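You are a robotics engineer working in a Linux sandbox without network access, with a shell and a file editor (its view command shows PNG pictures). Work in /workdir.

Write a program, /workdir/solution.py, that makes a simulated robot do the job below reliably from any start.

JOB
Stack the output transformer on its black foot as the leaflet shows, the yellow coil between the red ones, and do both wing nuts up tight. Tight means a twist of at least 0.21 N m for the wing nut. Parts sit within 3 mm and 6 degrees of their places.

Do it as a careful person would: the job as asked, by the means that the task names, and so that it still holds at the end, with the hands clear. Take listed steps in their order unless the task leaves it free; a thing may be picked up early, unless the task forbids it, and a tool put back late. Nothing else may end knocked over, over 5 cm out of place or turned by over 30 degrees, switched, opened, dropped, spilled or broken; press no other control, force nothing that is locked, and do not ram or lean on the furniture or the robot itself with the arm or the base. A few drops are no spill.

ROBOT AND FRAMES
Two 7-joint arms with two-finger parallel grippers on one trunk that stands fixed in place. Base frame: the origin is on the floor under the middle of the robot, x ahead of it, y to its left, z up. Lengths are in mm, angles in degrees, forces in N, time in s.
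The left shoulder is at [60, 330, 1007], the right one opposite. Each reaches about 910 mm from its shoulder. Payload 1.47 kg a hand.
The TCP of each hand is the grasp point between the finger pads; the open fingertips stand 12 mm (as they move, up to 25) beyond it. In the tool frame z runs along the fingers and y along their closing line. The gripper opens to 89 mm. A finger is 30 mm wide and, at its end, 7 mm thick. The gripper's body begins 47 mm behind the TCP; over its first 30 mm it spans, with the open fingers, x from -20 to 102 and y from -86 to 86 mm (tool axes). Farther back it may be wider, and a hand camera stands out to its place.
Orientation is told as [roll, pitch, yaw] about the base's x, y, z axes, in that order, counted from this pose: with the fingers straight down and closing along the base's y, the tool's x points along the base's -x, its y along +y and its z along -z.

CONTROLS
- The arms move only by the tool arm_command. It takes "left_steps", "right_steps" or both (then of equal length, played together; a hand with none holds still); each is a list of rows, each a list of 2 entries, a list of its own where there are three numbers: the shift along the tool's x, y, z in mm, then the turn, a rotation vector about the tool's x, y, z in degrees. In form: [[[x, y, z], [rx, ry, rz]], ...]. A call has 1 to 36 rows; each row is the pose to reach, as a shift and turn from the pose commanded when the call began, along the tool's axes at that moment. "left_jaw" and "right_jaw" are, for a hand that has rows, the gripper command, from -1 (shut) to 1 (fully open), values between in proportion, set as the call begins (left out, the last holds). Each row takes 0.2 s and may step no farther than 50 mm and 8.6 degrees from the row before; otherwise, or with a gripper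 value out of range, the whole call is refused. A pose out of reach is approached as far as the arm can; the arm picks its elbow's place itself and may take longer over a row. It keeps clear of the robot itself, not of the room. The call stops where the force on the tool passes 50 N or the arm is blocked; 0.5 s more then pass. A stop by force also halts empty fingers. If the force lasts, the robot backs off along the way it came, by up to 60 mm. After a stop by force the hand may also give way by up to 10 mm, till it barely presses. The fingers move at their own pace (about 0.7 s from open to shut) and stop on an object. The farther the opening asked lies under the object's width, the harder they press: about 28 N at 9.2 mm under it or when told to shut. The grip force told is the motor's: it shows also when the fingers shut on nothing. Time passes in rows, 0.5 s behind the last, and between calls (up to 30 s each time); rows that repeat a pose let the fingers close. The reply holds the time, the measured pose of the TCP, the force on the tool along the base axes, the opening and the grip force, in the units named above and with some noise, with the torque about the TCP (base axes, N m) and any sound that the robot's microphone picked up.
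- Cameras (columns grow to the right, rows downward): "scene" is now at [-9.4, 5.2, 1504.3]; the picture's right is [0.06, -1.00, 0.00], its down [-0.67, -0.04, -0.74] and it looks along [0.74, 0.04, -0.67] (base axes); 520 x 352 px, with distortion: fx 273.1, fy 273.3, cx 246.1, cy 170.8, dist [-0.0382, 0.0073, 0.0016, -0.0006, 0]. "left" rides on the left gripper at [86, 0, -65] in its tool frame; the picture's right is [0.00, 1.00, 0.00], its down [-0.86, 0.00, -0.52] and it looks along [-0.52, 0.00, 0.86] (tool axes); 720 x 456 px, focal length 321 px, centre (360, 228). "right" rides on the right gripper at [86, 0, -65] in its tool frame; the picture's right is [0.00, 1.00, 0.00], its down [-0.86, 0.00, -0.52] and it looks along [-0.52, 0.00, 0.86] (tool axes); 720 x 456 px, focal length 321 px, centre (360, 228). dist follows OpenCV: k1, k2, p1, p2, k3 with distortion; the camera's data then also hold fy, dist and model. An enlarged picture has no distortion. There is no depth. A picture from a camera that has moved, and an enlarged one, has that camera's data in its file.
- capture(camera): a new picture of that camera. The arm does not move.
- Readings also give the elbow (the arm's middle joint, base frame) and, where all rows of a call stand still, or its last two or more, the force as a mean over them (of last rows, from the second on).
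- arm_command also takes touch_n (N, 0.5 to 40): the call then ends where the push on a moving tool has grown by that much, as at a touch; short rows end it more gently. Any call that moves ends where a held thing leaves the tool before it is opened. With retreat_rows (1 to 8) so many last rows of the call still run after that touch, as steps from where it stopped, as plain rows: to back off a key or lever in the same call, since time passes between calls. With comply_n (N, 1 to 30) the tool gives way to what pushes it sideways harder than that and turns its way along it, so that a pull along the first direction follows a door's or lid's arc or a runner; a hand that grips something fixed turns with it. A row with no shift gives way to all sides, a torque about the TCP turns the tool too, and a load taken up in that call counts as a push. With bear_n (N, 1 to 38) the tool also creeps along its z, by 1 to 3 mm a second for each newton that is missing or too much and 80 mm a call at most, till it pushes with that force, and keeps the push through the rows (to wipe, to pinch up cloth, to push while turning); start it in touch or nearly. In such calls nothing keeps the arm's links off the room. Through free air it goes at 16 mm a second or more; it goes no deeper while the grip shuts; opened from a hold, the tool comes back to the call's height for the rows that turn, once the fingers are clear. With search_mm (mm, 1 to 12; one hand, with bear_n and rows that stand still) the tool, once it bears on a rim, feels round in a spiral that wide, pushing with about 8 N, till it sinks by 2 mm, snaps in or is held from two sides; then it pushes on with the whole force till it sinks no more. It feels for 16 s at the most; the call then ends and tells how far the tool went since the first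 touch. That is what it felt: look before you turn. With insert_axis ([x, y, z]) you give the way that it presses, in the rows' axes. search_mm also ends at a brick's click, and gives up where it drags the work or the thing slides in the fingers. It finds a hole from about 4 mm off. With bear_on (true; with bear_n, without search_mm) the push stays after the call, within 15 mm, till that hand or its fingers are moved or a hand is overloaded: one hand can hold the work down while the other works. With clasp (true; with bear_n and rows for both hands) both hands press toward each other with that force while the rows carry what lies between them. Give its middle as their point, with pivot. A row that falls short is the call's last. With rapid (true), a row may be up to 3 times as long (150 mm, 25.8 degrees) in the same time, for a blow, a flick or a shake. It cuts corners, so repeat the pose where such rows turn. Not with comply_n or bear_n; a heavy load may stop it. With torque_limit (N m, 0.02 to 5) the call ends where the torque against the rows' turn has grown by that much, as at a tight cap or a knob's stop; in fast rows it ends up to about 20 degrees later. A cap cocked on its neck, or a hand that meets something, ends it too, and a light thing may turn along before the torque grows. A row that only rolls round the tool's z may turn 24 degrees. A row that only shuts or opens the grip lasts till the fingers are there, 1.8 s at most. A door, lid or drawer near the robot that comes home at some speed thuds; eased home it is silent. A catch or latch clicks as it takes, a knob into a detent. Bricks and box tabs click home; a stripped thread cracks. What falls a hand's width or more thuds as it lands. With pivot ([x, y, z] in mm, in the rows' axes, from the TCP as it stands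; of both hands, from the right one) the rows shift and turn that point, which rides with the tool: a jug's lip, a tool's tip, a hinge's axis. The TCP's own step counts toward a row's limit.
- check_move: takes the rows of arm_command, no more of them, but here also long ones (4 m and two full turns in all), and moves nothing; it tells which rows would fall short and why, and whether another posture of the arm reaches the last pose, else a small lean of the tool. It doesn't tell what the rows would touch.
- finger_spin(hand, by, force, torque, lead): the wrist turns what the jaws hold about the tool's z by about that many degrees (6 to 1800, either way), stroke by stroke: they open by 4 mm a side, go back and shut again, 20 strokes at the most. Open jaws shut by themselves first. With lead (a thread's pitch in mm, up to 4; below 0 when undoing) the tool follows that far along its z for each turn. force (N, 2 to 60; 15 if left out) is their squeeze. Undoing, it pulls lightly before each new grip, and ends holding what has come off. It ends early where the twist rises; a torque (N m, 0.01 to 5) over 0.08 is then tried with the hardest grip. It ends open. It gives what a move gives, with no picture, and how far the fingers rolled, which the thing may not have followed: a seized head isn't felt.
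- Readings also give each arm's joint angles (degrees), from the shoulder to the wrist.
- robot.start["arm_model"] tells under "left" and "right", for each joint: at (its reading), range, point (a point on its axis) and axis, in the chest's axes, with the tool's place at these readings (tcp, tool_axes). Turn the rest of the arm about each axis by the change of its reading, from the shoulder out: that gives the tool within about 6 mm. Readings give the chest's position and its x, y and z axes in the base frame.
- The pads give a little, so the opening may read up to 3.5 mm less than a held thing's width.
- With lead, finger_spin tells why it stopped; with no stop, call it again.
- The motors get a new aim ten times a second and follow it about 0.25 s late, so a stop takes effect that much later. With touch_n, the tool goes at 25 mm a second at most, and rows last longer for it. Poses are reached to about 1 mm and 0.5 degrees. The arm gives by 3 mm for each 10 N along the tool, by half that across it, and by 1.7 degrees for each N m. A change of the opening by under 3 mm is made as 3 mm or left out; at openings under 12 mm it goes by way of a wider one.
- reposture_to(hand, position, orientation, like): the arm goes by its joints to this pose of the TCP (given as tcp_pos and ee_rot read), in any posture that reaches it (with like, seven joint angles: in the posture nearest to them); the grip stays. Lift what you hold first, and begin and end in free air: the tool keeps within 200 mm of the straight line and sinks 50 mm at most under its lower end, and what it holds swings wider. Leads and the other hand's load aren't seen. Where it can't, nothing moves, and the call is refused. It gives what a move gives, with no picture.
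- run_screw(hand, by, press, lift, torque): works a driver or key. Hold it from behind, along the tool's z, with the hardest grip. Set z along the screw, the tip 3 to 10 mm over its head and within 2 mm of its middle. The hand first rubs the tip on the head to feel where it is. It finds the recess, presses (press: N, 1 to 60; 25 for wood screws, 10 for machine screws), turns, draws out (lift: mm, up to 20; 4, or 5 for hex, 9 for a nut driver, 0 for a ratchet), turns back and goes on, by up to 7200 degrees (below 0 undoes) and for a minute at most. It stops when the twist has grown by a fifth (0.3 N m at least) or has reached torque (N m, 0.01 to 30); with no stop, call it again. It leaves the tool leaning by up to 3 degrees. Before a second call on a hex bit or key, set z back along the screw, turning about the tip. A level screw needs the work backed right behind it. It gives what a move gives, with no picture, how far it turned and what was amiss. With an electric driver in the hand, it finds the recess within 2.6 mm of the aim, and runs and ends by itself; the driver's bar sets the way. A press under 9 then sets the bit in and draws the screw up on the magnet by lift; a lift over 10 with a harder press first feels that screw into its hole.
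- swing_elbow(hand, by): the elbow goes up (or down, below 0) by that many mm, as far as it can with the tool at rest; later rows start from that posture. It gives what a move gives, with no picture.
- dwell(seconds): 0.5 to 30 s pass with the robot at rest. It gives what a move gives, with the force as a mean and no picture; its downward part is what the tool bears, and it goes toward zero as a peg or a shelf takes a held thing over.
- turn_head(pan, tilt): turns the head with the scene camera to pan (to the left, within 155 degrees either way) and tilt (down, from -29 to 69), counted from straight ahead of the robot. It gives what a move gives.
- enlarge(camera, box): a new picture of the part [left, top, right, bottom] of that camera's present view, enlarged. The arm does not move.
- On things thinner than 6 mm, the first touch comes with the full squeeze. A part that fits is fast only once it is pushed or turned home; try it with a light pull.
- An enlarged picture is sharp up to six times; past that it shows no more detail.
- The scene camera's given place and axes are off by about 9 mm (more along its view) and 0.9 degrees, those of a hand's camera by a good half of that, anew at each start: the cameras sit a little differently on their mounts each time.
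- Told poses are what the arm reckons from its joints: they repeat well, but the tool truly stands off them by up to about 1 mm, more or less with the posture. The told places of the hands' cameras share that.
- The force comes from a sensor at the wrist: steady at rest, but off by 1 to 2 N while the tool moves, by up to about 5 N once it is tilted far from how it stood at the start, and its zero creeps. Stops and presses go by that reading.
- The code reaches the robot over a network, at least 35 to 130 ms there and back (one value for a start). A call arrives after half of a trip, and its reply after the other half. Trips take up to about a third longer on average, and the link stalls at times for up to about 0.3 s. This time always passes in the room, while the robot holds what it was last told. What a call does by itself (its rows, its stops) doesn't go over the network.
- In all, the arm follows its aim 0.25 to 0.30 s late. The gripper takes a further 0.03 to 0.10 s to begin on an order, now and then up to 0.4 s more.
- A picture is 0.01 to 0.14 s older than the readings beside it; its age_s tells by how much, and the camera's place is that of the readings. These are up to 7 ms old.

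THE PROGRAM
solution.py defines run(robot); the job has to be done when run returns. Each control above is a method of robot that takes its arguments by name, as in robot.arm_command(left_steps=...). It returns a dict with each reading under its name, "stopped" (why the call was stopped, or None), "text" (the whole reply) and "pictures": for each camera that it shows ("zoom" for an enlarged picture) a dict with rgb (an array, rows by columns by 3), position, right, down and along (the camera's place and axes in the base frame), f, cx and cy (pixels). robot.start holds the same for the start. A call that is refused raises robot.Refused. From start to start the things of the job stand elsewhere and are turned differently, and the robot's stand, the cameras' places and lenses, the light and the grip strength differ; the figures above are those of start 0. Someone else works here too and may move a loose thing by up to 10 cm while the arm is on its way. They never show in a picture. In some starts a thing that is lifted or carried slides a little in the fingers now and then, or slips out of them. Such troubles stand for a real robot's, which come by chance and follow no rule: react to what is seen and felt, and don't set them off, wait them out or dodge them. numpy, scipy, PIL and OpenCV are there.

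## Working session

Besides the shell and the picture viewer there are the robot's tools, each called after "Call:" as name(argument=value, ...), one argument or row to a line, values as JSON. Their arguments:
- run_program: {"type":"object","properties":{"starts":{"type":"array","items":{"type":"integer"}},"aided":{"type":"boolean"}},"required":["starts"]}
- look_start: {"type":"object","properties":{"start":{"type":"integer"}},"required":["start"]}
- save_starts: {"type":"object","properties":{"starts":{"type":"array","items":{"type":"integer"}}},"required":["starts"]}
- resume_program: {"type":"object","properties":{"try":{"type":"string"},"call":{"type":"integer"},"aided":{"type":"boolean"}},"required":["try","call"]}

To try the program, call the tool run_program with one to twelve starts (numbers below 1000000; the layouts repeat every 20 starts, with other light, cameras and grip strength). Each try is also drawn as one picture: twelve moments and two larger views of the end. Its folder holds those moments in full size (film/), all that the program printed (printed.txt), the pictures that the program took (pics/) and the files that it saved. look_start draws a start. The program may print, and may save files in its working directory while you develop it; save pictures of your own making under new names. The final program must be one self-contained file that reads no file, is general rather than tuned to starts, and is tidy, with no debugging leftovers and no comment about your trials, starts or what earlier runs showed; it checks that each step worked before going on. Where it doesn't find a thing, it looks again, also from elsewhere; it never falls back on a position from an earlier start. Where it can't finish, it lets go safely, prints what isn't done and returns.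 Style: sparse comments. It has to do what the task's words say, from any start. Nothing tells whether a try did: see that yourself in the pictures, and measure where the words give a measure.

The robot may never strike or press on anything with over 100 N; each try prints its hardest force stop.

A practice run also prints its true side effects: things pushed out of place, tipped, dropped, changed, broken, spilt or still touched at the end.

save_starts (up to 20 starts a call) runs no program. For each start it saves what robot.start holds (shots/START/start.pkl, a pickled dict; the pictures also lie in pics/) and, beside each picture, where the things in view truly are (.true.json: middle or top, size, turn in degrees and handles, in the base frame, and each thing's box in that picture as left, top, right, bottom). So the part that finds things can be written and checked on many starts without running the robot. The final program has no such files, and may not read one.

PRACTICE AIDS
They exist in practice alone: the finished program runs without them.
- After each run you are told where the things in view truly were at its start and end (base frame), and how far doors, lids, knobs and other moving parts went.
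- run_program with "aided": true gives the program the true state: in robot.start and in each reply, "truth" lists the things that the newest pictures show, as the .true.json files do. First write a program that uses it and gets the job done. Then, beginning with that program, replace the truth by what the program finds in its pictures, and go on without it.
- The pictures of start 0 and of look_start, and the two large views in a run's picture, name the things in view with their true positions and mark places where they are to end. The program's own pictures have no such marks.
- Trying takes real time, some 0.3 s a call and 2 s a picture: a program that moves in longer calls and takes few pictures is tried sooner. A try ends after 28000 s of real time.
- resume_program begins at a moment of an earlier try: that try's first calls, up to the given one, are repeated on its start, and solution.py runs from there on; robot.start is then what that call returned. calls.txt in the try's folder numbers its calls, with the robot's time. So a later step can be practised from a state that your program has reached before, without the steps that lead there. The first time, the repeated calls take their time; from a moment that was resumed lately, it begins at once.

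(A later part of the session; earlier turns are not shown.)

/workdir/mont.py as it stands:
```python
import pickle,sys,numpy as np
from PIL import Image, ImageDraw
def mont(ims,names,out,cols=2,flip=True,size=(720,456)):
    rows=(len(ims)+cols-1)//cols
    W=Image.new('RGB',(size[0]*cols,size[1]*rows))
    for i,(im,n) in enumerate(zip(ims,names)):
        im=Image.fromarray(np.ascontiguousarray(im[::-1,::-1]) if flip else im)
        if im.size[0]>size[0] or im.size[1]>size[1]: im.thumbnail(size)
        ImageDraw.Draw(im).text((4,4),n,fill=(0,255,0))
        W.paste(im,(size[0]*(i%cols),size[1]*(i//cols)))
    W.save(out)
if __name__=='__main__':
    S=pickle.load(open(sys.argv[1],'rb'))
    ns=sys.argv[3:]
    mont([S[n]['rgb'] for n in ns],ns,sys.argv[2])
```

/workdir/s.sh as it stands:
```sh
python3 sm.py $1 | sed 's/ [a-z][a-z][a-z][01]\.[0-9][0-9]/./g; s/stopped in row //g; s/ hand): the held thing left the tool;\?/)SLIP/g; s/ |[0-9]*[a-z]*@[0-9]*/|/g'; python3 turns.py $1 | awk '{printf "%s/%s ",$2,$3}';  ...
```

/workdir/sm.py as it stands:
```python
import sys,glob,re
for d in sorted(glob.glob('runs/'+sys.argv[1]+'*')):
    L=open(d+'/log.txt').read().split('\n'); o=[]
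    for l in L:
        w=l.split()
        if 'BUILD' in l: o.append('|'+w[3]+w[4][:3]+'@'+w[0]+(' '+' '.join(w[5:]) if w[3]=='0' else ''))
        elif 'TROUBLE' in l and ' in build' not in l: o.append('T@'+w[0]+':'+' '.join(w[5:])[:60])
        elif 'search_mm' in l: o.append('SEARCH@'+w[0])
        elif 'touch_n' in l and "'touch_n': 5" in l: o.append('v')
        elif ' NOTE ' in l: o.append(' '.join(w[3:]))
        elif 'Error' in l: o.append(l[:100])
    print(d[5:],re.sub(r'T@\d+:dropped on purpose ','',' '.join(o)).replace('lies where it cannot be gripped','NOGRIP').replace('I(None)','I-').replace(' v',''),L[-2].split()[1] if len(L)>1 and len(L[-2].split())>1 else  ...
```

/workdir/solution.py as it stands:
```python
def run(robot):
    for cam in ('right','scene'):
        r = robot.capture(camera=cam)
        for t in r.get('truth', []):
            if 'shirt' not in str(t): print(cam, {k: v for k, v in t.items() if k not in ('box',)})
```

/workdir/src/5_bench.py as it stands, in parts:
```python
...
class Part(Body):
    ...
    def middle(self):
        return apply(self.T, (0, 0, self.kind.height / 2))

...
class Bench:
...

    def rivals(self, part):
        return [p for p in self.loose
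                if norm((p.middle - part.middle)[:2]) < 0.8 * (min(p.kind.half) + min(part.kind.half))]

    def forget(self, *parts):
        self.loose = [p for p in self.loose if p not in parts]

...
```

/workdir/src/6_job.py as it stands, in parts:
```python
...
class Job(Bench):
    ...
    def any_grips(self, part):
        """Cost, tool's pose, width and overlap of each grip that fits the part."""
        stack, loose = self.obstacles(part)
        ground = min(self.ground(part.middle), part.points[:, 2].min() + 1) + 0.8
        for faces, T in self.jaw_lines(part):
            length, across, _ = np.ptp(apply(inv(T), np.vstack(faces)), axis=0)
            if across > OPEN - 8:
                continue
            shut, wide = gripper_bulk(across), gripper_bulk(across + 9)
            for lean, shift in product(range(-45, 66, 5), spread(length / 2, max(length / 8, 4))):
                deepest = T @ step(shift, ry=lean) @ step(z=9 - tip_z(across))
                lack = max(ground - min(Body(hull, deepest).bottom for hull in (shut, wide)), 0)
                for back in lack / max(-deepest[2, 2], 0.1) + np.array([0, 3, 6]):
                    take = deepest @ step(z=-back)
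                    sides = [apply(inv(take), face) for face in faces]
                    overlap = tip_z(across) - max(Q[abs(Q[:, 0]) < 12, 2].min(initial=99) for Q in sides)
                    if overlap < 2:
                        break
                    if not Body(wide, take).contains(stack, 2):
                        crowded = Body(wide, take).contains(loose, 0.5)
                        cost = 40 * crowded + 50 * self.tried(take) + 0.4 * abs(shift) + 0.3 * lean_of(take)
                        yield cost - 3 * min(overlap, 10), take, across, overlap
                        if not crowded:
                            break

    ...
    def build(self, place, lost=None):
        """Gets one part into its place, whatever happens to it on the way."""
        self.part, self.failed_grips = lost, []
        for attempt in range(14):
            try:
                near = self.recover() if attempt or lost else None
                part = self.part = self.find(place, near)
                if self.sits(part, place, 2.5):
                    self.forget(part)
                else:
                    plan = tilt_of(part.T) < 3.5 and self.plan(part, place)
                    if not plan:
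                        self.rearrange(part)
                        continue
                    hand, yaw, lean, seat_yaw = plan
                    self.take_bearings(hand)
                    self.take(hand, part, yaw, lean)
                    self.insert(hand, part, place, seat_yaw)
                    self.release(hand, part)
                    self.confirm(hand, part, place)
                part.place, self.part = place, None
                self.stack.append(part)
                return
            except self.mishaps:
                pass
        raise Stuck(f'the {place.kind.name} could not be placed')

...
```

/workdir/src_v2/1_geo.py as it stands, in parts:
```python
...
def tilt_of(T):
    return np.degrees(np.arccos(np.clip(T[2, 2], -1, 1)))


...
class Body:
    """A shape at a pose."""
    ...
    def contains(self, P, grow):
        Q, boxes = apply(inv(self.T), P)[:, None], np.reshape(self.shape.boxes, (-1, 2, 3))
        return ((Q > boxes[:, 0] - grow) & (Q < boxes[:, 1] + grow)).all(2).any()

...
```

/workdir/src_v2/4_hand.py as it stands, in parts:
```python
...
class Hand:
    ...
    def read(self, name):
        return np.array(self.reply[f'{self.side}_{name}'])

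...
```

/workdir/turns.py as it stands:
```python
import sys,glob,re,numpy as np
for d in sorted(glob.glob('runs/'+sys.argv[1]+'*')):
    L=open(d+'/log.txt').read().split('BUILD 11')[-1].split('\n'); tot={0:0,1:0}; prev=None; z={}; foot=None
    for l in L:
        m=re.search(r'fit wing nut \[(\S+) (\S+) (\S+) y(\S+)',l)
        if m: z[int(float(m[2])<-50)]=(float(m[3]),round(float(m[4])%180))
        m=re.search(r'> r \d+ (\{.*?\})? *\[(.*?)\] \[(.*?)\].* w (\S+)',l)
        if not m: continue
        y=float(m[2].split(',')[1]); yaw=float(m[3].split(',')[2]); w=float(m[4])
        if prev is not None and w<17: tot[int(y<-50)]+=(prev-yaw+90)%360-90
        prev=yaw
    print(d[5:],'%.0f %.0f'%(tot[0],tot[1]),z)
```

```bash
cd /workdir && cat src/3_see.py; cat mk.sh; ls runs | tail -30
```

```text
# ---------------------------------------------------------------- fitting shapes to pictures

FIRM = 0.15
LENS_PRIOR = (np.eye(4), [5, 5, 8, 0.5, 0.5, 0.5])
MOUNT = framed((86, 0, -65), [(0, 1, 0), (-0.856, 0, -0.517), (-0.517, 0, 0.856)])


class Lens:
    """T corrects the told place of a hand's camera; tan is how it shows the board."""

    def __init__(self):
        self.T, self.tan = np.eye(4), None


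class View:
    """A picture from a hand's camera."""

    def __init__(self, picture, lens, width=None):
        self.rgb, self.lens = picture['rgb'], lens
        self.f, self.centre = picture['f'], np.array([picture['cx'], picture['cy']])
        self.size = np.array(self.rgb.shape[1::-1])
        self.told = framed(picture['position'], [picture[k] for k in ('right', 'down', 'along')])
        self.tool = self.told @ inv(MOUNT)
        self.fingers = [] if width is None else [Body(finger_bulk(width), self.tool)]
        self.blurred = {}

    @property
    def camera(self):
        return self.told @ self.lens.T

    def project(self, P):
        Q = apply(inv(self.camera), P)
        return self.centre + self.f * Q[..., :2] / np.maximum(Q[..., 2:], 1), Q[..., 2]

    def sample(self, uv, blur):
        blur = min((0.8, 1.6, 3.2, 6.4), key=lambda b: abs(np.log(b / blur)))
        if blur not in self.blurred:
            self.blurred[blur] = np.sqrt(cv2.GaussianBlur(self.rgb.astype('f4'), (0, 0), blur) + 4)
        rows = (uv - 0.5).astype('f4').reshape(-1, uv.shape[-2], 2)
        out = [cv2.remap(self.blurred[blur], rows[i:i + 30000], None, cv2.INTER_LINEAR,
                         borderMode=cv2.BORDER_REPLICATE) for i in range(0, len(rows), 30000)]
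        return np.concatenate(out).reshape(*uv.shape[:-1], 3)

    def hidden(self):
        """The pixels that the fingers may cover."""
        mask = np.zeros(self.rgb.shape[:2], 'u1')
        for body in self.fingers:
            for lo, hi in body.shape.boxes:
                uv = self.project(apply(body.T, list(product(*zip(lo, hi)))))[0]
                cv2.fillConvexPoly(mask, cv2.convexHull(np.clip(uv, -9999, 9999).astype('i4')), 1)
        return mask > 0

    def visible(self, body, others):
        eye = self.camera[:3, 3]
        P, D = body.outline(eye)
        W = apply(body.T, P)
        uv, depth = self.project(W)
        ok = (depth > 15) & (uv > 4).all(1) & (uv < self.size - 4).all(1)
        ok &= norm(np.cross(D @ body.T[:3, :3].T, unit(W - eye)), axis=1) > 0.2
        ok &= ~body.hides(eye, W, -0.2)
        for other in self.fingers + list(others):
            if other is not body:
                ok &= ~other.hides(eye, W, 0.4)
        return P[ok], D[ok]

    def edges(self, body, others, reach):
        """Each visible point, the plane of sight through the edge found near it, and its pixel size."""
        P, D = self.visible(body, others)
        if len(P) == 0:
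            return P, D, np.zeros(0), np.zeros(0)
        uv, depth = self.project(apply(body.T, P))
        t = unit(self.project(apply(body.T, P + 0.1 * D))[0] - uv)
        n, scale = t[:, ::-1] * (1, -1), self.f / depth
        pitch = np.maximum(reach * scale / 10, 0.4)
        across = (np.arange(-12, 13) * pitch[:, None])[:, None, :, None] * n[:, None, None]
        along = (np.linspace(-1, 1, 5) * np.maximum(0.35 * scale, 1.5)[:, None])[:, :, None, None]
        blur = max(np.median(pitch), 0.8)
        profile = self.sample(uv[:, None, None] + across + along * t[:, None, None], blur).mean(1)
        g = norm(profile[:, 2:] - profile[:, :-2], axis=2) / (2 * pitch[:, None]) * max(blur, 1.2)
        peak = (g[:, 1:-1] >= g[:, :-2]) & (g[:, 1:-1] > g[:, 2:])
        worth = np.sqrt(g[:, 1:-1]) * peak * np.exp(-0.5 * (np.arange(-10, 11) / 7) ** 2)
        i, j = np.arange(len(P)), worth.argmax(1) + 1
        a, b, c = g[i, j - 1], g[i, j], g[i, j + 1]
        off = (j - 11 + 0.5 * (a - c) / np.minimum(a - 2 * b + c, -1e-6)) * pitch
        ray = np.c_[(uv + off[:, None] * n - self.centre) / self.f, np.ones(len(P))]
        planes = unit(np.cross(ray, np.c_[t, np.zeros(len(P))]))
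        return P, planes, 1 / scale, b * (worth.max(1) > 0)

    def contrast(self, body, others, steps, blur_mm):
        """Summed edge strength along the outline, for each step away from the body's pose."""
        P, D = self.visible(body, others)
        if len(P) < 6:
            return np.zeros(len(steps))
        keep = slice(None, None, len(P) // 120 + 1)
        T = body.T @ steps
        W, D = (np.einsum('aij,nj->ani', T[:, :3, :3], v[keep]) for v in (P, D))
        uv, depth = self.project(W + T[:, None, :3, 3])
        blur = max(blur_mm * self.f / np.median(depth), 0.8)
        n = unit(self.project(W + T[:, None, :3, 3] + 0.1 * D)[0] - uv + 1e-9)[..., ::-1] * (blur, -blur)
        g = norm(self.sample(uv + n, blur) - self.sample(uv - n, blur), axis=-1)
        return (g / (g + 0.7)).mean(1) * len(P)


def snap(views, body, others, steps, blur_mm):
    body.T = body.T @ steps[sum(v.contrast(body, others, steps, blur_mm) for v in views).argmax()]


def refine(sights, priors, others=(), reaches=(2, 1.2, 0.7, 0.5)):
    """Moves the bodies (or lenses) in priors, {body: (pose, spread)}, till the outlines of the
    (view, body) sights lie on the pictures' edges. Gives the share of points that then do."""
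    slot = {body: slice(6 * i, 6 * i + 6) for i, body in enumerate(priors)}
    stiffness = np.concatenate([1 / np.square(sd, dtype=float) for _, sd in priors.values()])
    for reach in reaches:
        found = [view.edges(body, others, reach) for view, body in sights]
        for _ in range(3):
            H = np.diag(stiffness)
            b = stiffness * np.concatenate([step_of(inv(T) @ k.T) for k, (T, _) in priors.items()])
            hits = 0
            for (view, body), (P, planes, pixel, strength) in zip(sights, found):
                M = inv(view.camera) @ body.T
                Q, own = apply(M, P), planes @ M[:3, :3]
                miss = (Q * planes).sum(1)
                J = np.zeros((len(P), len(b)))
                if body in slot:
                    J[:, slot[body]] = np.c_[own, np.radians(np.cross(P, own))]
                if view.lens in slot:
                    J[:, slot[view.lens]] = -np.c_[planes, np.radians(np.cross(Q, planes))]
                firm = np.clip((strength - 0.05) / FIRM, 0, 1)
                soft = np.maximum(reach / 3, 0.7 * pixel)
                weight = firm / (1 + (miss / soft) ** 2) ** 2 / (0.2 + pixel) ** 2
                H, b = H + J.T @ (J * weight[:, None]), b + J.T @ (weight * miss)
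                hits += firm[abs(miss) < np.maximum(0.22, 0.6 * pixel)].sum()
            move = -np.linalg.solve(H, b)
            for body in priors:
                body.T = body.T @ step(*move[slot[body]])
    return hits / max(sum(len(f[0]) for f in found), 20)


def calibrate(views, fingers):
    """Finds how the camera sits on its mount from close-ups of the open fingers."""
    lens = views[0].lens
    lens.T = np.eye(4)
    shifts = lattice(spread(15, 1.5), spread(15, 1.5), spread(24, 1.5))
    steps = MOUNT @ inv(shifts) @ inv(MOUNT)
    lens.T = shifts[sum(v.contrast(fingers, (), steps, 1.0) for v in views).argmax()]
    prior = {lens: LENS_PRIOR}
    return refine([(v, fingers) for v in views], prior, reaches=(3, 2, 1.2, 0.7, 0.5))


# ---------------------------------------------------------------- finding things

def tints(rgb):
    """Logarithms of green, of red over green and of green over blue."""
    r, g, b = np.moveaxis(np.log(cv2.GaussianBlur(rgb.astype('f4'), (0, 0), 0.6) + 3), -1, 0)
    return np.dstack([g, r - g, g - b])


def against_board(view):
    """Tints less those of the tan board as this camera last showed it; None if it never did."""
    t = tints(view.rgb)
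    tan = (t[..., 0] > 4.2) & (abs(t[..., 1] - 0.2) < 0.15) & (abs(t[..., 2] - 0.28) < 0.16)
    tan = cv2.erode((tan & (t[..., 1] + t[..., 2] > 0.26)).astype('u1'), np.ones((5, 5)))
    count, label, stats, _ = cv2.connectedComponentsWithStats(tan)
    if count > 1 and stats[1:, -1].max() > 0.02 * tan.size:
        view.lens.tan = np.median(t[label == 1 + stats[1:, -1].argmax()], axis=0)
    return None if view.lens.tan is None else t - view.lens.tan


def find_board(picture):
    """How much of the board the head camera sees, and its rough pose; its size tells its height."""
    t = tints(picture['rgb'])
    K = np.array([[picture['f'], 0, picture['cx']], [0, picture['fy'], picture['cy']], [0, 0, 1]])
    eye, axes = np.array(picture['position']), np.array([picture[k] for k in ('right', 'down', 'along')])
    found = []
    for tan in product((0.12, 0.17, 0.22, 0.27, 0.32), (0.18, 0.23, 0.28, 0.33, 0.38)):
        mask = (t[..., 0] > 3.9) & (abs(t[..., 1:] - tan) < 0.1).all(-1)
        mask = cv2.morphologyEx(mask.astype('u1'), cv2.MORPH_OPEN, np.ones((3, 3)))
        for blob in cv2.findContours(mask, cv2.RETR_EXTERNAL, cv2.CHAIN_APPROX_NONE)[0]:
            if cv2.contourArea(blob) < 800:
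                continue
            flat = cv2.undistortPoints(blob + 0.5, K, np.array(picture['dist'], float))[:, 0]
            rays = np.c_[flat, np.ones(len(flat))] @ axes
            ground = (1000 * rays[:, :2] / np.maximum(-rays[:, 2:], 0.05)).astype('f4')
            middle, (a, b), angle = cv2.minAreaRect(ground)
            scales = np.array([2, 2.05]) * BOARD_HALF / (max(a, b), min(a, b))
            place, fill = eye + scales.min() * np.r_[middle, -1000], cv2.contourArea(ground) / (a * b)
            whole = scales.min() / scales.max()
            if fill > 0.7 and whole > 0.6 and norm(place[:2]) < 1000 and 500 < place[2] < 1100:
                found.append((fill + whole, whole, *place, (angle + 90 * (b > a)) % 180))
    if not found:
        return 0.0, None
    _, whole, x, y, z, yaw = np.median(sorted(found)[len(found) // 2:], axis=0)
    return whole, step(x, y, z, rz=yaw)


def fit_board(view, rough):
    """The board's pose from its long edges in a hand's picture."""
    t = against_board(view)
    if t is None:
        return None
    s = Shape()
    s.rect(0, *BOARD_HALF, 0, 100, 20, 4)
    board, view = Body(s, rough), copy(view)
    warmth = np.clip(1 - abs(t[..., 1] + t[..., 2]) / 0.44, 0, 1) * (t[..., 0] > -0.7)
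    view.rgb, view.blurred = np.dstack([200 + 300 * warmth] * 3), {}
    snap([view], board, (), lattice(0, spread(48, 4), spread(60, 4), rz=spread(4, 1)), 3.0)
    snap([view], board, (), lattice(spread(90, 2)), 2.0)
    share = refine([(view, board)], {board: (rough, [50, 50, 50, 0.01, 0.01, 5])}, reaches=(10, 6, 3, 2))
    return level(board.T) if share > 0.4 else None


def spot(view, kind, board, most=5):
    """Rough poses where the picture shows a kind's colour in the shape of its footprint."""
    t = against_board(view)
    if t is None:
        return []
    likeness = kind.likeness(t) * ~view.hidden()
    cell = 1.0 if kind.small else 2.0
    grid = np.meshgrid(spread(BOARD_HALF[0] + 130, cell), spread(BOARD_HALF[1] + 130, cell))
    P = apply(board, np.dstack([*grid, np.full(grid[0].shape, kind.stand + kind.height)]))
    plan = cv2.remap(likeness.astype('f4'), (view.project(P)[0] - 0.5).astype('f4'), None, cv2.INTER_LINEAR)
    a, b = kind.half
    x, y = np.meshgrid(*[spread(np.hypot(a, b) + 10, cell)] * 2)
    yaws = [0] if kind is COLLAR else np.arange(0, 180, 30 if kind.small else 7.5)
    scores = []
    for yaw in np.radians(yaws):
        u, v = abs(x * np.cos(yaw) + y * np.sin(yaw)), abs(y * np.cos(yaw) - x * np.sin(yaw))
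        out = np.maximum(u - a, v - b)
        hole = np.maximum(u, v) < kind.hole
        inside, around = (out < -1) & ~hole, (out > 3) & (out < 10) | hole
        scores.append(cv2.filter2D(plan, -1, (inside / inside.sum() - around / around.sum()).astype('f4')))
    score, which = np.max(scores, 0), np.argmax(scores, 0)
    score[(abs(grid[0]) > BOARD_HALF[0]) | (abs(grid[1]) > BOARD_HALF[1])] *= 0.5
    found = []
    while len(found) < most and score.max() > 0.18:
        i = np.unravel_index(score.argmax(), score.shape)
        found.append((score[i], step(*P[i] - UP * kind.height, rz=yaw_of(board) + yaws[which[i]])))
        score[norm(P - P[i], axis=-1) < max(min(a, b) * 1.5, a, 18)] = 0
    return found


def colour_match(views, kind, T, others):
    """How well what shows inside the outline of a part at this pose has the part's colour."""
    body, samples = Body(kind.shape, T), []
    for view in views:
        t, eye = against_board(view), view.camera[:3, 3]
        uv = np.mgrid[4:view.size[0]:8, 4:view.size[1]:8].reshape(2, -1).T
        rays = unit(np.c_[(uv - view.centre) / view.f, np.ones(len(uv))]) @ view.camera[:3, :3].T
        inside = body.hides(eye, eye + 1000 * rays, -0.5)
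        for other in view.fingers + others:
            inside &= ~other.hides(eye, eye + norm(body.points - eye, axis=1).min() * rays, 0)
        samples += list(kind.likeness(t[uv[inside, 1], uv[inside, 0]], 1.5))
    return np.mean(samples or [0])


def fit_standing(view, kind, body, others, span, rise):
    """Fits an upright thing that stands within span (sideways) and rise (in height) of its pose."""
    start = body.T = level(body.T)
    ray = inv(body.T)[:3, :3] @ (body.T[:3, 3] - view.camera[:3, 3])
    along_sight = [step(*ray * z / ray[2]) for z in spread(rise, 3)]
    pitch = max(span / 6, 0.7) if kind.small else max(span / 6, 1.2)
    turns = 0 if kind is COLLAR else spread(90, 7.5) if kind is NUT else spread(min(span, 9), 1.5)
    if kind.hole and span > 8:
        turns = np.r_[turns, turns + 90]
    steps = lattice(spread(span, pitch), spread(span, pitch), rz=turns)
    snap([view], body, others, np.concatenate([s @ steps for s in along_sight]), 0.7 * pitch)
    sd = [span, span, max(rise, 0.3 if kind.small else 1), 0.05, 0.05, 0.01 if kind is COLLAR else 10]
    prior = step(*body.T[:2, 3], start[2, 3], rz=yaw_of(body.T))
    return refine([(view, body)], {body: (prior, sd)}, others, (1.5 * pitch, 1.5, 1, 0.7, 0.5))


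def fit_held(view, kind, body, others):
    """Fits a part between the pads, where it may have slid or swung."""
    start = body.T
    span, pitch = (8, 1.0) if kind.small else (12, 1.5)
    swing = spread(21, 3) if kind.small else spread(16, 2)
    pivot = step(z=kind.height / 2)
    steps = pivot @ lattice(spread(span, pitch), 0, spread(span, pitch), ry=swing) @ inv(pivot)
    best, share = start, 0
    for wide in (False, True):
        body.T = start
        if wide:
            snap([view], body, others, steps, 0.7 * pitch)
        sd = [3, 0.3, 3, 0.4, 3, 1] if wide else [0.7, 0.3, 0.3, 0.4, 0.3, 1]
        sd[5] *= 0.01 if kind is COLLAR else 1
        got = refine([(view, body)], {body: (body.T, sd)}, others, (1.5, 1, 0.7, 0.5))
        if got > share + 0.06 * wide:
            best, share = body.T, got
    body.T = best
    return share


def attitudes(kind):
    """Turns that cover the ways in which a fallen part may lie."""
    yaws = np.arange(0, 360, 15 if kind.small else 6 if kind.half[0] < 50 else 4)
    pitches = [0] if kind is COLLAR else spread(30, 15) if kind.small else spread(10, 10)
    angles = list(product(np.arange(0, 106, 15), pitches, yaws))
    return Rotation.from_euler('xyz', angles, degrees=True).as_matrix()


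def apart(kind, A, B):
    """How far the middles and the axes of a part at two poses lie from each other."""
    a, b = (apply(T, (0, 0, kind.height / 2)) for T in (A, B))
    lengthwise = norm(np.cross(A[:3, 0], B[:3, 0])) * kind.half[0] * (kind is not COLLAR)
    return max(norm(a - b), lengthwise, norm(A[:3, 2] - B[:3, 2]) * max(kind.half[1], 12))


def guesses(view, kind, middle, span, most=12):
    """The distinct poses that fit best when the outline, in each attitude, slides over a level plane."""
    cell = 0.8 if kind.small else 1.6
    eye, n = view.camera[:3, 3], int(span / cell)
    axis = spread(span + 1.5 * np.hypot(kind.half[0], kind.height), cell)
    x, y = np.meshgrid(axis, axis)
    uv, depth = view.project(middle + np.dstack([x, y, 0 * x]))
    plan = view.sample(uv, cell * view.f / np.median(depth) / 2)
    gx, gy = (cv2.GaussianBlur(cv2.Sobel(plan, -1, *d), (0, 0), 0.7) / 2 for d in ((1, 0), (0, 1)))
    g = np.array([norm(gx * np.sin(a) - gy * np.cos(a), axis=-1) for a in np.arange(12) * np.pi / 12])
    g = np.maximum(g - 0.8 * np.roll(g, 6, 0), 0)
    windows = np.lib.stride_tricks.sliding_window_view(g / (g + 0.7), (2 * n + 1,) * 2, (1, 2))
    found, picked = [], []
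    for R in attitudes(kind):
        body = Body(kind.shape, pose(middle, R) @ step(z=-kind.height / 2))
        P, D = view.visible(body, ())
        if len(P) < 15:
            continue
        a, b = (apply(body.T, Q) - eye for Q in (P, P + D))
        a, b = (eye[:2] + Q[:, :2] * (middle[2] - eye[2]) / Q[:, 2:] for Q in (a, b))
        way = np.round(np.arctan2(*(b - a).T[::-1]) * 12 / np.pi).astype(int) % 12
        u, v = np.clip(np.round((a - middle[:2] - axis[0]) / cell).astype(int) - n, 0, windows.shape[1] - 1).T
        score = windows[way, v, u].mean(0)
        j, i = np.unravel_index(score.argmax(), score.shape)
        found.append((score.max() * len(P) ** 0.25, step((i - n) * cell, (j - n) * cell) @ body.T))
    for _, T in sorted(found, key=lambda f: -f[0]):
        if len(picked) < most and all(apart(kind, T, S) > 4 * cell for S in picked):
            picked.append(T)
    return picked


def fit_lying(views, kind, middle, others, span=30, rise=21):
    """Shares and poses, in any attitude, that several views give for a part near middle."""
    found = []
    for view in views:
        for T in guesses(view, kind, middle, span):
            body = Body(kind.shape, T)
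            ray = inv(T)[:3, :3] @ (T[:3, 3] - view.camera[:3, 3])
            along = np.array([step(*ray * z / (T[2, :3] @ ray)) for z in spread(rise, 1.5)])
            snap(views, body, others, along, 1.0 if kind.small else 1.8)
            prior = {body: (body.T, [5, 5, 5, 15, 15, 0.01 if kind is COLLAR else 15])}
            share = refine([(v, body) for v in views], prior, others, (3, 2.5, 2, 1.5, 1, 0.7, 0.5))
            shown = sum(len(v.visible(body, others)[0]) for v in views)
            whole = sum((~body.hides(v.camera[:3, 3], body.points, -0.2)).sum() for v in views)
            found.append((share * min(1.6 * shown / whole, 1), body.T))
    return sorted(found, key=lambda f: -f[0])


#!/bin/bash
# ./mk.sh final | ./mk.sh [runs/xxx/stateNNN.pkl] ; optional patch.py appended in dev builds
cd /workdir
if [ "$1" = final ]; then cat src/*.py > solution.py; exit; fi
cat src/*.py > solution.py
[ -f patch.py ] && cat patch.py >> solution.py
cat dev.py >> solution.py
if [ -n "$1" ]; then python3 -c "
import sys,re
print('STATE =',repr(open('$1','rb').read())); print('FROM =',int(re.findall(r'state(\d+)','$1')[0]))" >> solution.py; else echo "STATE = None" >> solution.py; fi
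035_start50
036_start50
037_start44
038_start44
039_start51
039_start52
039_start53
039_start54
039_start55
039_start56
039_start57
039_start58
040_start59
040_start60
040_start61
040_start62
040_start63
040_start64
040_start65
040_start66
040_start67
040_start68
040_start69
040_start70
041_start63
042_start63
043_start63
044_start63
045_start63
046_start50
```

```bash
cd /workdir && ls runs/040_start70 runs/040_start70/pics | head -30; ls runs/040_start70/pics/*.png | wc -l; cat zs.py; head -5 runs/040_start70/calls.txt | cut -c1-250; wc -l runs/040_start70/calls.txt; cat dev.py
```

```text
runs/040_start70:
calls.txt
film
film.png
pics
printed.txt
solution.py

runs/040_start70/pics:
000_left.json
000_left.png
000_right.json
000_right.png
000_scene.json
000_scene.png
006_zoom.json
006_zoom.png
007_zoom.json
007_zoom.png
008_left.json
008_left.png
010_zoom.json
010_zoom.png
014_zoom.json
014_zoom.png
015_zoom.json
015_zoom.png
016_right.json
016_right.png
032_zoom.json
119
import glob,cv2,numpy as np,sys
z=sorted(glob.glob(sys.argv[1]+'/pics/*.png'))
a,b=int(sys.argv[2]),int(sys.argv[3])
ims=[]
for f in z:
    n=int(f.split('/')[-1][:3])
    if a<=n<=b:
        im=cv2.resize(cv2.imread(f),(192,122),interpolation=cv2.INTER_AREA); cv2.putText(im,str(n),(4,14),0,0.5,(0,0,255),2); ims.append(im)
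while len(ims)%9: ims.append(ims[0]*0)
cv2.imwrite('pics/m.png',np.vstack([np.hstack(ims[i:i+9]) for i in range(0,len(ims),9)]))
1 2.4 s arm_command
2 5.8 s arm_command
3 9.7 s reposture_to
4 10.7 s arm_command
5 10.7 s enlarge
661 runs/040_start70/calls.txt


# ---- DEV TAIL
import pickle, time, os, io, traceback
np.set_printoptions(precision=2, suppress=True, linewidth=220)
LOG = open('log.txt', 'w'); CALLS = [0]; NOW = [0]; PICS = []; QUIET = [0]
def log(*a): print(CALLS[0], '%.0fs' % NOW[0], *a, file=LOG, flush=True)
def ps(T): return '[%.1f %.1f %.1f y%.1f t%.1f]' % (*T[:3, 3], yaw_of(T), min(tilt_of(T), 180 - tilt_of(T)))
def kname(b): return b.kind.name if hasattr(b, 'kind') else '-'
class Spy:
    def __init__(s, r): s.r = r; s.start = r.start; s.Refused = r.Refused
    def __getattr__(s, n):
        if n in ('r',) or n.startswith('__'): raise AttributeError(n)
        def f(**k):
            try: r = getattr(s.r, n)(**k)
            except s.Refused as e: log('TROUBLE in call REFUSED', n, e); raise
            CALLS[0] += 1; NOW[0] = r.get('time_s', NOW[0])
            if n == 'check_move': log('   check', r['text'][:160])
            if n in ('arm_command', 'reposture_to'):
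                side = k.get('hand') or ('left' if 'left_steps' in k else 'right')
                o = {a: (np.round(b, 2).tolist() if not isinstance(b, str) else b) for a, b in k.items() if not a.endswith('steps') and a not in ('hand', 'position', 'orientation', 'like')}
                x = [l for l in r['text'].split('\n') if not l.startswith(('left', 'right', 'chest', 'head', 'time_s'))]
                log('   >', side[0], len(k.get(side + '_steps', [])), o or '', r[side + '_tcp_pos'], r[side + '_ee_rot'], 'F', r[side + '_contact_force'], 'Tz', r[side + '_ft_torque'][2], 'w', r[side + '_gripper_width'], ' '.join(x)[:230])
            return r
        return f
def keep(v, b, q, others):
    if v.f > 330:
        if not hasattr(v, 'n'): v.n = getattr(v, 'call', CALLS[0]); cv2.imwrite('z%03d.png' % v.n, v.rgb[..., ::-1]); PICS.append((v.n, dict(told=v.told, f=v.f, centre=v.centre, lens=v.lens.T, w=getattr(v, 'w', 89)), []))
        if v.n in [p[0] for p in PICS]: PICS[[p[0] for p in PICS].index(v.n)][2].append((kname(b), b.T.copy(), q, [(kname(o), o.T.copy()) for o in others if o is not b]))
_shoot = Hand.shoot
def shoot(self, box=None):
    v = _shoot(self, box); v.call, v.w = CALLS[0], self.width; return v
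Hand.shoot = shoot
_refine = refine
def refine(sights, priors, others=(), reaches=(2, 1.2, 0.7, 0.5)):
    q = _refine(sights, priors, others, reaches); v, b = sights[0]
    if v.f > 330 and not QUIET[0]:
        for w, c in sights:
            if c is b: keep(w, b, q, others)
        log('     fit', kname(b), ps(b.T), '%.2f' % q, 'z%03d' % v.n)
    return q
_lying = fit_lying
def fit_lying(views, kind, middle, others, **k):
    QUIET[0] = 1; F = _lying(views, kind, middle, others, **k); QUIET[0] = 0
    for v in views: keep(v, Part(kind, F[0][1]), F[0][0], others)
    log('     lying', kind.name, middle.round(), ' '.join('%.2f' % q + ps(T) for q, T in [F[0]] + [f for f in F if apart(kind, f[1], F[0][1]) > 4][:1]), [v.call for v in views])
    return F
SINGLE = {'K' + k.name: k for k in LOOSE + (FOOT,)}; SINGLE.update({'P%d' % i: p for i, p in enumerate(LEAFLET)}); SINGLE.update({'S' + k.name: k.shape for k in LOOSE + (FOOT,)})
CLS = dict(Lens=Lens, Part=Part, Body=Body, View=View, Hand=Hand, Shape=Shape); SINGLE.update(CLS)
class Pk(pickle.Pickler):
    def persistent_id(s, o): return 'robot' if isinstance(o, Spy) else next((k for k, v in SINGLE.items() if v is o), None)
class Un(pickle.Unpickler):
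    def persistent_load(s, k): return SINGLE[k]
def save_state(self):
    for h in self.hands:
        for v, _ in h.finger_sights: v.blurred = {}
    st = {k: v for k, v in self.__dict__.items() if k != 'mishaps'}; rs = [h.reply for h in self.hands]
    for h in self.hands: h.reply = {k: v for k, v in h.reply.items() if k != 'pictures'}
    with open('state%03d.pkl' % CALLS[0], 'wb') as f: Pk(f).dump(st)
def wrapm(name):
    f = getattr(Job, name)
    def g(self, *a, **k):
        if name in ('build', 'do_up'): save_state(self)
        if name == 'build': log('BUILD', len(self.stack) - 1, a[0].kind.name, '' if len(self.stack) > 1 else ' '.join(p.kind.name[:3] + '%.2f' % p.share for p in self.loose))
        if name == 'do_up': log('BUILD 11 up')
        if name == 'pinch': log('  pinch', ps(a[2]), np.array(a[3:]))
        if name == 'put_down': log('  NOTE PUT'); log('  put', ps(a[2]), ps(a[2] @ a[1].held))
        try: r = f(self, *a, **k)
        except Trouble as t:
            if not hasattr(t, 'told'): t.told = 1; log('TROUBLE in', name, t)
            raise
        if name == 'plan': log('  plan', r and (r[0].side, r[1:]))
        if name == 'inspect': log('  NOTE', 'I(%s)' % (r and '%.2f,%.0f' % (r.share - 1, tilt_of(r.T))))
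        if name == 'feel_board': log('  felt %.1f' % r)
        if name == 'sight_held': log('  held', step_of(inv(pose(R=DOWN)) @ a[1].held))
        if name == 'tighten': log('  NOTE', 'T' if r else 't')
        if name == 'run_down': log('  NOTE R')
        if name == 'confirm': log('  seat off', step_of(inv(self.seat(a[2])) @ a[1].T))
        return r
    setattr(Job, name, g)
for n in 'build plan take insert confirm sight_held tighten run_down find recover pinch put_down rearrange inspect feel_board do_up sight_nut take_bearings release'.split(): wrapm(n)
_run = run; _init = Job.__init__
def run(robot):
    robot = Spy(robot)
    if STATE:
        SINGLE['robot'] = robot; st = Un(io.BytesIO(STATE)).load(); CALLS[0] = FROM; del SINGLE['robot']
        def init(self, r): self.__dict__.update(st); self.mishaps = (Trouble, r.Refused)
        Job.__init__ = init
    try: _run(robot)
    except Exception: log(traceback.format_exc()); print(traceback.format_exc()[-500:])
    pickle.dump(PICS, open('fits.pkl', 'wb'))
```

```bash
cd /workdir && python3 zs.py runs/040_start70 40 330 && ls runs/040_start70/pics/*.png | sed 's/.*\///' | tr '\n' ' '
```

```text
000_left.png 000_right.png 000_scene.png 006_zoom.png 007_zoom.png 008_left.png 010_zoom.png 014_zoom.png 015_zoom.png 016_right.png 032_zoom.png 034_zoom.png 037_zoom.png 045_zoom.png 052_zoom.png 055_zoom.png 067_left.png 070_zoom.png 072_zoom.png 075_zoom.png 092_left.png 095_zoom.png 097_zoom.png 099_zoom.png 116_left.png 118_zoom.png 120_zoom.png 123_zoom.png 140_right.png 143_zoom.png 145_zoom.png 147_zoom.png 149_zoom.png 151_zoom.png 167_right.png 169_zoom.png 172_zoom.png 174_zoom.png 183_right.png 185_zoom.png 187_zoom.png 189_zoom.png 205_right.png 207_zoom.png 209_zoom.png 211_zoom.png 214_zoom.png 220_right.png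 222_zoom.png 224_zoom.png 226_zoom.png 242_right.png 244_zoom.png 246_zoom.png 248_zoom.png 250_zoom.png 257_zoom.png 263_zoom.png 267_zoom.png 269_zoom.png 271_zoom.png 277_zoom.png 284_zoom.png 287_right.png 289_zoom.png 291_zoom.png 293_zoom.png 295_zoom.png 297_zoom.png 312_right.png 314_zoom.png 317_zoom.png 319_zoom.png 321_zoom.png 327_zoom.png 329_zoom.png 336_zoom.png 339_zoom.png 341_zoom.png 343_zoom.png 350_zoom.png 356_zoom.png 359_zoom.png 361_zoom.png 363_zoom.png 370_zoom.png 377_zoom.png 379_zoom.png 386_zoom.png 388_zoom.png 394_zoom.png 400_zoom.png 402_right.png 405_zoom.png 407_zoom.png 409_zoom.png 411_zoom.png 417_zoom.png 423_zoom.png 426_zoom.png 432_zoom.png 439_zoom.png 441_zoom.png 449_zoom.png 455_zoom.png 457_zoom.png 464_zoom.png 470_zoom.png 472_zoom.png 522_zoom.png 572_zoom.png 580_zoom.png 589_zoom.png 597_zoom.png 605_zoom.png 634_zoom.png 663_zoom.png 688_zoom.png 703_zoom.png 
```

View /workdir/pics/m.png

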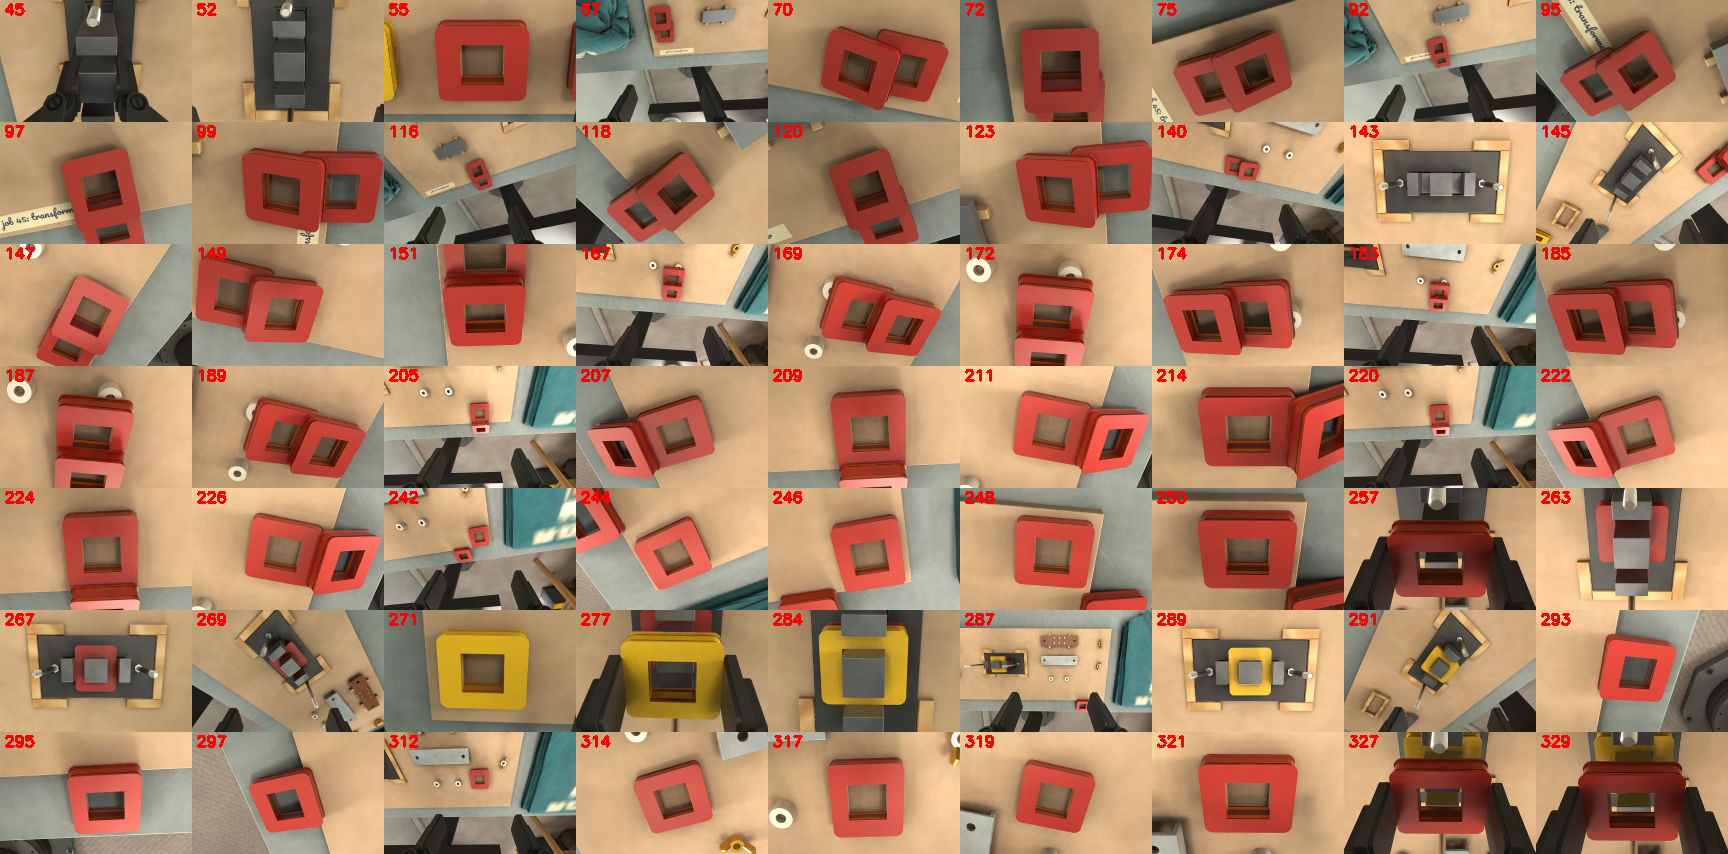

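```bash
cd /workdir && cp -r src src_v3 && python3 - <<'E'
import re
p='src/5_bench.py'; s=open(p).read()
old='''    def rivals(self, part):
        return [p for p in self.loose
                if norm((p.middle - part.middle)[:2]) < 0.8 * (min(p.kind.half) + min(part.kind.half))]
'''
new='''    def rivals(self, part):
        """The noted parts that claim the same place, unless this one leans on them."""
        return [p for p in self.loose
                if norm((p.middle - part.middle)[:2]) < 0.8 * (min(p.kind.half) + min(part.kind.half))
                and not (tilt_of(part.T) > 3.5 and part.middle[2] > p.middle[2] + 4)]
'''
assert old in s; open(p,'w').write(s.replace(old,new))
p='src/6_job.py'; s=open(p).read()
old='''crowded = Body(wide, take).contains(loose, 0.5)
'''
new='''crowded = Body(wide, take).contains(loose, 0.5) or Body(shut, take).contains(loose, 1.5)
'''
assert old in s; s=s.replace(old,new)
s=s.replace('for attempt in range(14):','for attempt in range(18):')
open(p,'w').write(s)
E
cat lib.py; ls patch.py 2>/dev/null; ls runs/039_start51 | head -20; awk '{ if (length($0)>120) print FILENAME": "FNR }' src/*.py
```

```text
import glob,pickle
for _f in sorted(glob.glob('/workdir/src/*.py')): exec(compile(open(_f).read(),_f,'exec'))
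np.set_printoptions(precision=2,suppress=True,linewidth=200)
from mont import mont
def draw(view,body,others=(),im=None,col=(0,255,0)):
    im=(255*(view.rgb/255.)**.7).astype('u1') if im is None else im
    P,D=view.visible(body,others)
    if len(P)==0: return im
    uv=view.project(apply(body.T,P))[0]; t=unit(view.project(apply(body.T,P+.1*D))[0]-uv)
    for p,d in zip(uv-.5,t): cv2.line(im,tuple(((p-2*d)*16).round().astype(int)),tuple(((p+2*d)*16).round().astype(int)),col,1,cv2.LINE_AA,4)
    return im
def mklens(T):
    l=Lens(); l.T=T; return l
calls.txt
film
film.png
fits.pkl
log.txt
pics
printed.txt
solution.py
state022.pkl
state041.pkl
state055.pkl
state069.pkl
state083.pkl
state097.pkl
state116.pkl
state130.pkl
state144.pkl
state159.pkl
state174.pkl
state264.pkl
```

```bash
cd /workdir && ./mk.sh && tail -1 solution.py && python3 -c "import ast;ast.parse(open('solution.py').read())"
```

```text
STATE = None
```

Call:
run_program(
  starts=[70],
)

```text
start 70: the program ran to its end; ended at 914 s after 541 calls; force stops 0; side effects: none; picture: runs/047_start70/film.png
truly, at the start (base frame, mm): three-legged iron core middle [756.0, 170.0, 782.0], turned -90.0 degrees; red coil middle [706.0, 305.0, 763.0], turned -90.0 degrees; yellow coil middle [788.0, 305.0, 763.0], turned -90.0 degrees; red coil middle [624.0, 305.0, 763.0], turned -90.0 degrees; iron bar middle [656.0, 170.0, 771.0], turned -90.0 degrees; steel clamp channel middle [711.0, -260.0, 768.0], turned -90.0 degrees; terminal strip middle [781.0, -260.0, 770.0], turned -90.0 degrees; white collar middle [641.0, -230.0, 764.0], turned -90.0 degrees; white collar middle [641.0, -290.0, 764.0], turned -90.0 degrees; wing nut middle [691.0, -410.0, 766.0], turned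 -20.0 degrees; wing nut middle [771.0, -410.0, 766.0], turned 10.0 degrees; teal t-shirt middle [684.0, 491.0, 789.0], its own corners (two of the hem, then the upper outer ends) [[692.0, 398.0, 748.0], [665.0, 502.0, 747.0], [813.0, 411.0, 757.0], [624.0, 422.0, 746.0]], the middle of its top edge [716.0, 602.0, 750.0], 12% lying open
truly, at the end (base frame, mm): three-legged iron core middle [696.0, -51.0, 786.0], turned -90.0 degrees; red coil middle [696.0, -52.0, 780.0], turned -90.0 degrees; yellow coil middle [696.0, -51.0, 792.0], turned -91.0 degrees; red coil middle [696.0, -52.0, 804.0], turned -90.0 degrees; iron bar middle [696.0, -51.0, 818.0], turned -91.0 degrees; steel clamp channel middle [696.0, -50.0, 821.0], turned -90.0 degrees; terminal strip middle [696.0, -51.0, 846.0], turned -90.0 degrees; white collar middle [697.0, 4.0, 834.0], turned -60.0 degrees; wing nut middle [696.0, 3.0, 854.0], turned -29.0 degrees; teal t-shirt middle [684.0, 491.0, 789.0], its own corners (two of the hem, then the upper outer ends) [[692.0, 398.0, 748.0], [665.0, 502.0, 747.0], [813.0, 411.0, 757.0], [624.0, 422.0, 746.0]], the middle of its top edge [716.0, 602.0, 750.0], 12% lying open; folded teal t-shirt middle [707.0, -633.0, 774.0], turned -89.0 degrees; folded teal t-shirt middle [713.0, -628.0, 754.0], turned -91.0 degrees; transformer foot middle [696.0, -51.0, 808.0], turned -91.0 degrees; transformer board middle [686.0, -50.0, 758.0], turned -90.0 degrees
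```

```bash
cd /workdir && ./s.sh 047; grep -v '>' runs/047_start70/log.txt | grep -E 'BUILD|TROUBLE|NOTE|pinch|put|lying' | sed -n 1,60p | cut -c1-170; python3 zs.py runs/047_start70 40 200
```

```text
047_start70 v|...........|| T@64:16 (left)SLIP I(0.97,0) T@81:the right arm fell short T@86:the left arm fell short I(0.75,0) T@113:5 (right)SLIP I(0.83,0)||||||| T@250:22 (right)SLIP I(0.77,0)| T@282:10 (right)SLIP I(0.82,1)| R R t t t t T T T 914s
2315/2313 22 50s BUILD 0 core cor1.20 red1.35 red1.35 yel1.23 bar1.26 cha1.42 col1.18 col1.16 str1.28 win1.20 win1.06
29 60s   pinch [755.2 171.5 798.3 y89.9 t13.0] [25.4 14.  34.8]
41 81s BUILD 1 red coil 
43 85s   pinch [704.9 308.8 781.4 y90.1 t13.0] [54.  14.  10.8]
57 109s BUILD 2 yellow coil 
59 112s   pinch [787.2 308.6 781.3 y90.1 t13.0] [54.  14.  10.8]
64 122s TROUBLE in insert stopped in row 16 (left hand): the held thing left the tool; the commanded pose is now the measured one
75 138s      lying yellow coil [585. 167. 762.] 0.97[583.6 170.6 756.0 y90.0 t0.4] 0.44[568.7 172.0 741.3 y179.7 t90.0] [71, 73, 75]
75 138s   NOTE I(0.97,0)
81 153s TROUBLE in take the right arm fell short
86 162s TROUBLE in find the left arm fell short
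101 182s      lying yellow coil [585. 171. 763.] 0.75[583.7 170.3 756.3 y-90.1 t0.2] 0.39[584.2 170.7 756.1 y179.1 t3.1] [97, 99, 101]
101 182s   NOTE I(0.75,0)
108 197s   pinch [584.0 169.5 780.7 y-90.3 t0.0] [54.  14.  10.8]
113 205s TROUBLE in insert stopped in row 5 (right hand): the held thing left the tool; the commanded pose is now the measured one
129 227s      lying yellow coil [583. 165. 763.] 0.83[582.0 168.3 756.0 y91.5 t0.4] 0.46[582.6 168.6 756.2 y0.8 t2.9] [125, 127, 129]
129 227s   NOTE I(0.83,0)
136 242s   pinch [582.5 166.9 780.9 y-88.6 t0.0] [54.  14.  10.8]
148 263s BUILD 3 red coil 
155 276s   pinch [623.2 309.1 781.2 y89.9 t14.0] [54.  14.  10.8]
167 296s BUILD 4 bar 
169 299s   pinch [655.6 174.2 791.2 y90.0 t13.0] [25.4 14.  12.2]
181 316s BUILD 5 channel 
188 329s   pinch [710.2 -261.2 787.3 y-90.3 t0.0] [33.  14.  11.4]
200 351s BUILD 6 collar 
202 355s   pinch [638.9 -231.0 784.9 y-179.9 t4.0] [16.   14.   11.94]
214 377s BUILD 7 collar 
216 381s   pinch [639.9 -290.8 784.2 y-179.9 t0.0] [16.   14.   11.94]
228 403s BUILD 8 strip 
230 406s   pinch [780.3 -261.4 784.4 y-90.2 t0.0] [34.  14.   8.6]
243 432s BUILD 9 wing nut 
245 436s   pinch [768.7 -411.3 784.4 y-170.6 t4.0] [13.6  14.    7.45]
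250 447s TROUBLE in insert stopped in row 22 (right hand): the held thing left the tool; the commanded pose is now the measured one
261 462s      lying wing nut [ 582. -268.  762.] 0.77[583.3 -267.2 757.5 y-137.7 t0.4] 0.46[580.0 -267.5 758.1 y54.0 t20.5] [257, 259, 261]
261 462s   NOTE I(0.77,0)
263 469s   pinch [582.1 -268.2 784.6 y-137.0 t4.0] [13.6  14.    7.45]
275 489s BUILD 10 wing nut 
277 493s   pinch [690.3 -410.9 783.6 y158.9 t0.0] [13.6  14.    7.45]
282 502s TROUBLE in insert stopped in row 10 (right hand): the held thing left the tool; the commanded pose is now the measured one
293 516s      lying wing nut [ 591. -411.  762.] 0.82[591.8 -409.9 757.4 y-173.2 t0.6] 0.43[594.3 -409.7 757.6 y-11.0 t14.6] [289, 291, 293]
293 516s   NOTE I(0.82,1)
295 525s   pinch [592.1 -409.8 783.8 y-173.3 t0.0] [13.6  14.    7.45]
307 546s BUILD 11 up
358 634s   NOTE R
410 723s   NOTE R
418 743s   NOTE t
426 762s   NOTE t
454 802s   NOTE t
482 842s   NOTE t
498 865s   NOTE T
526 895s   NOTE T
539 910s   NOTE T
```

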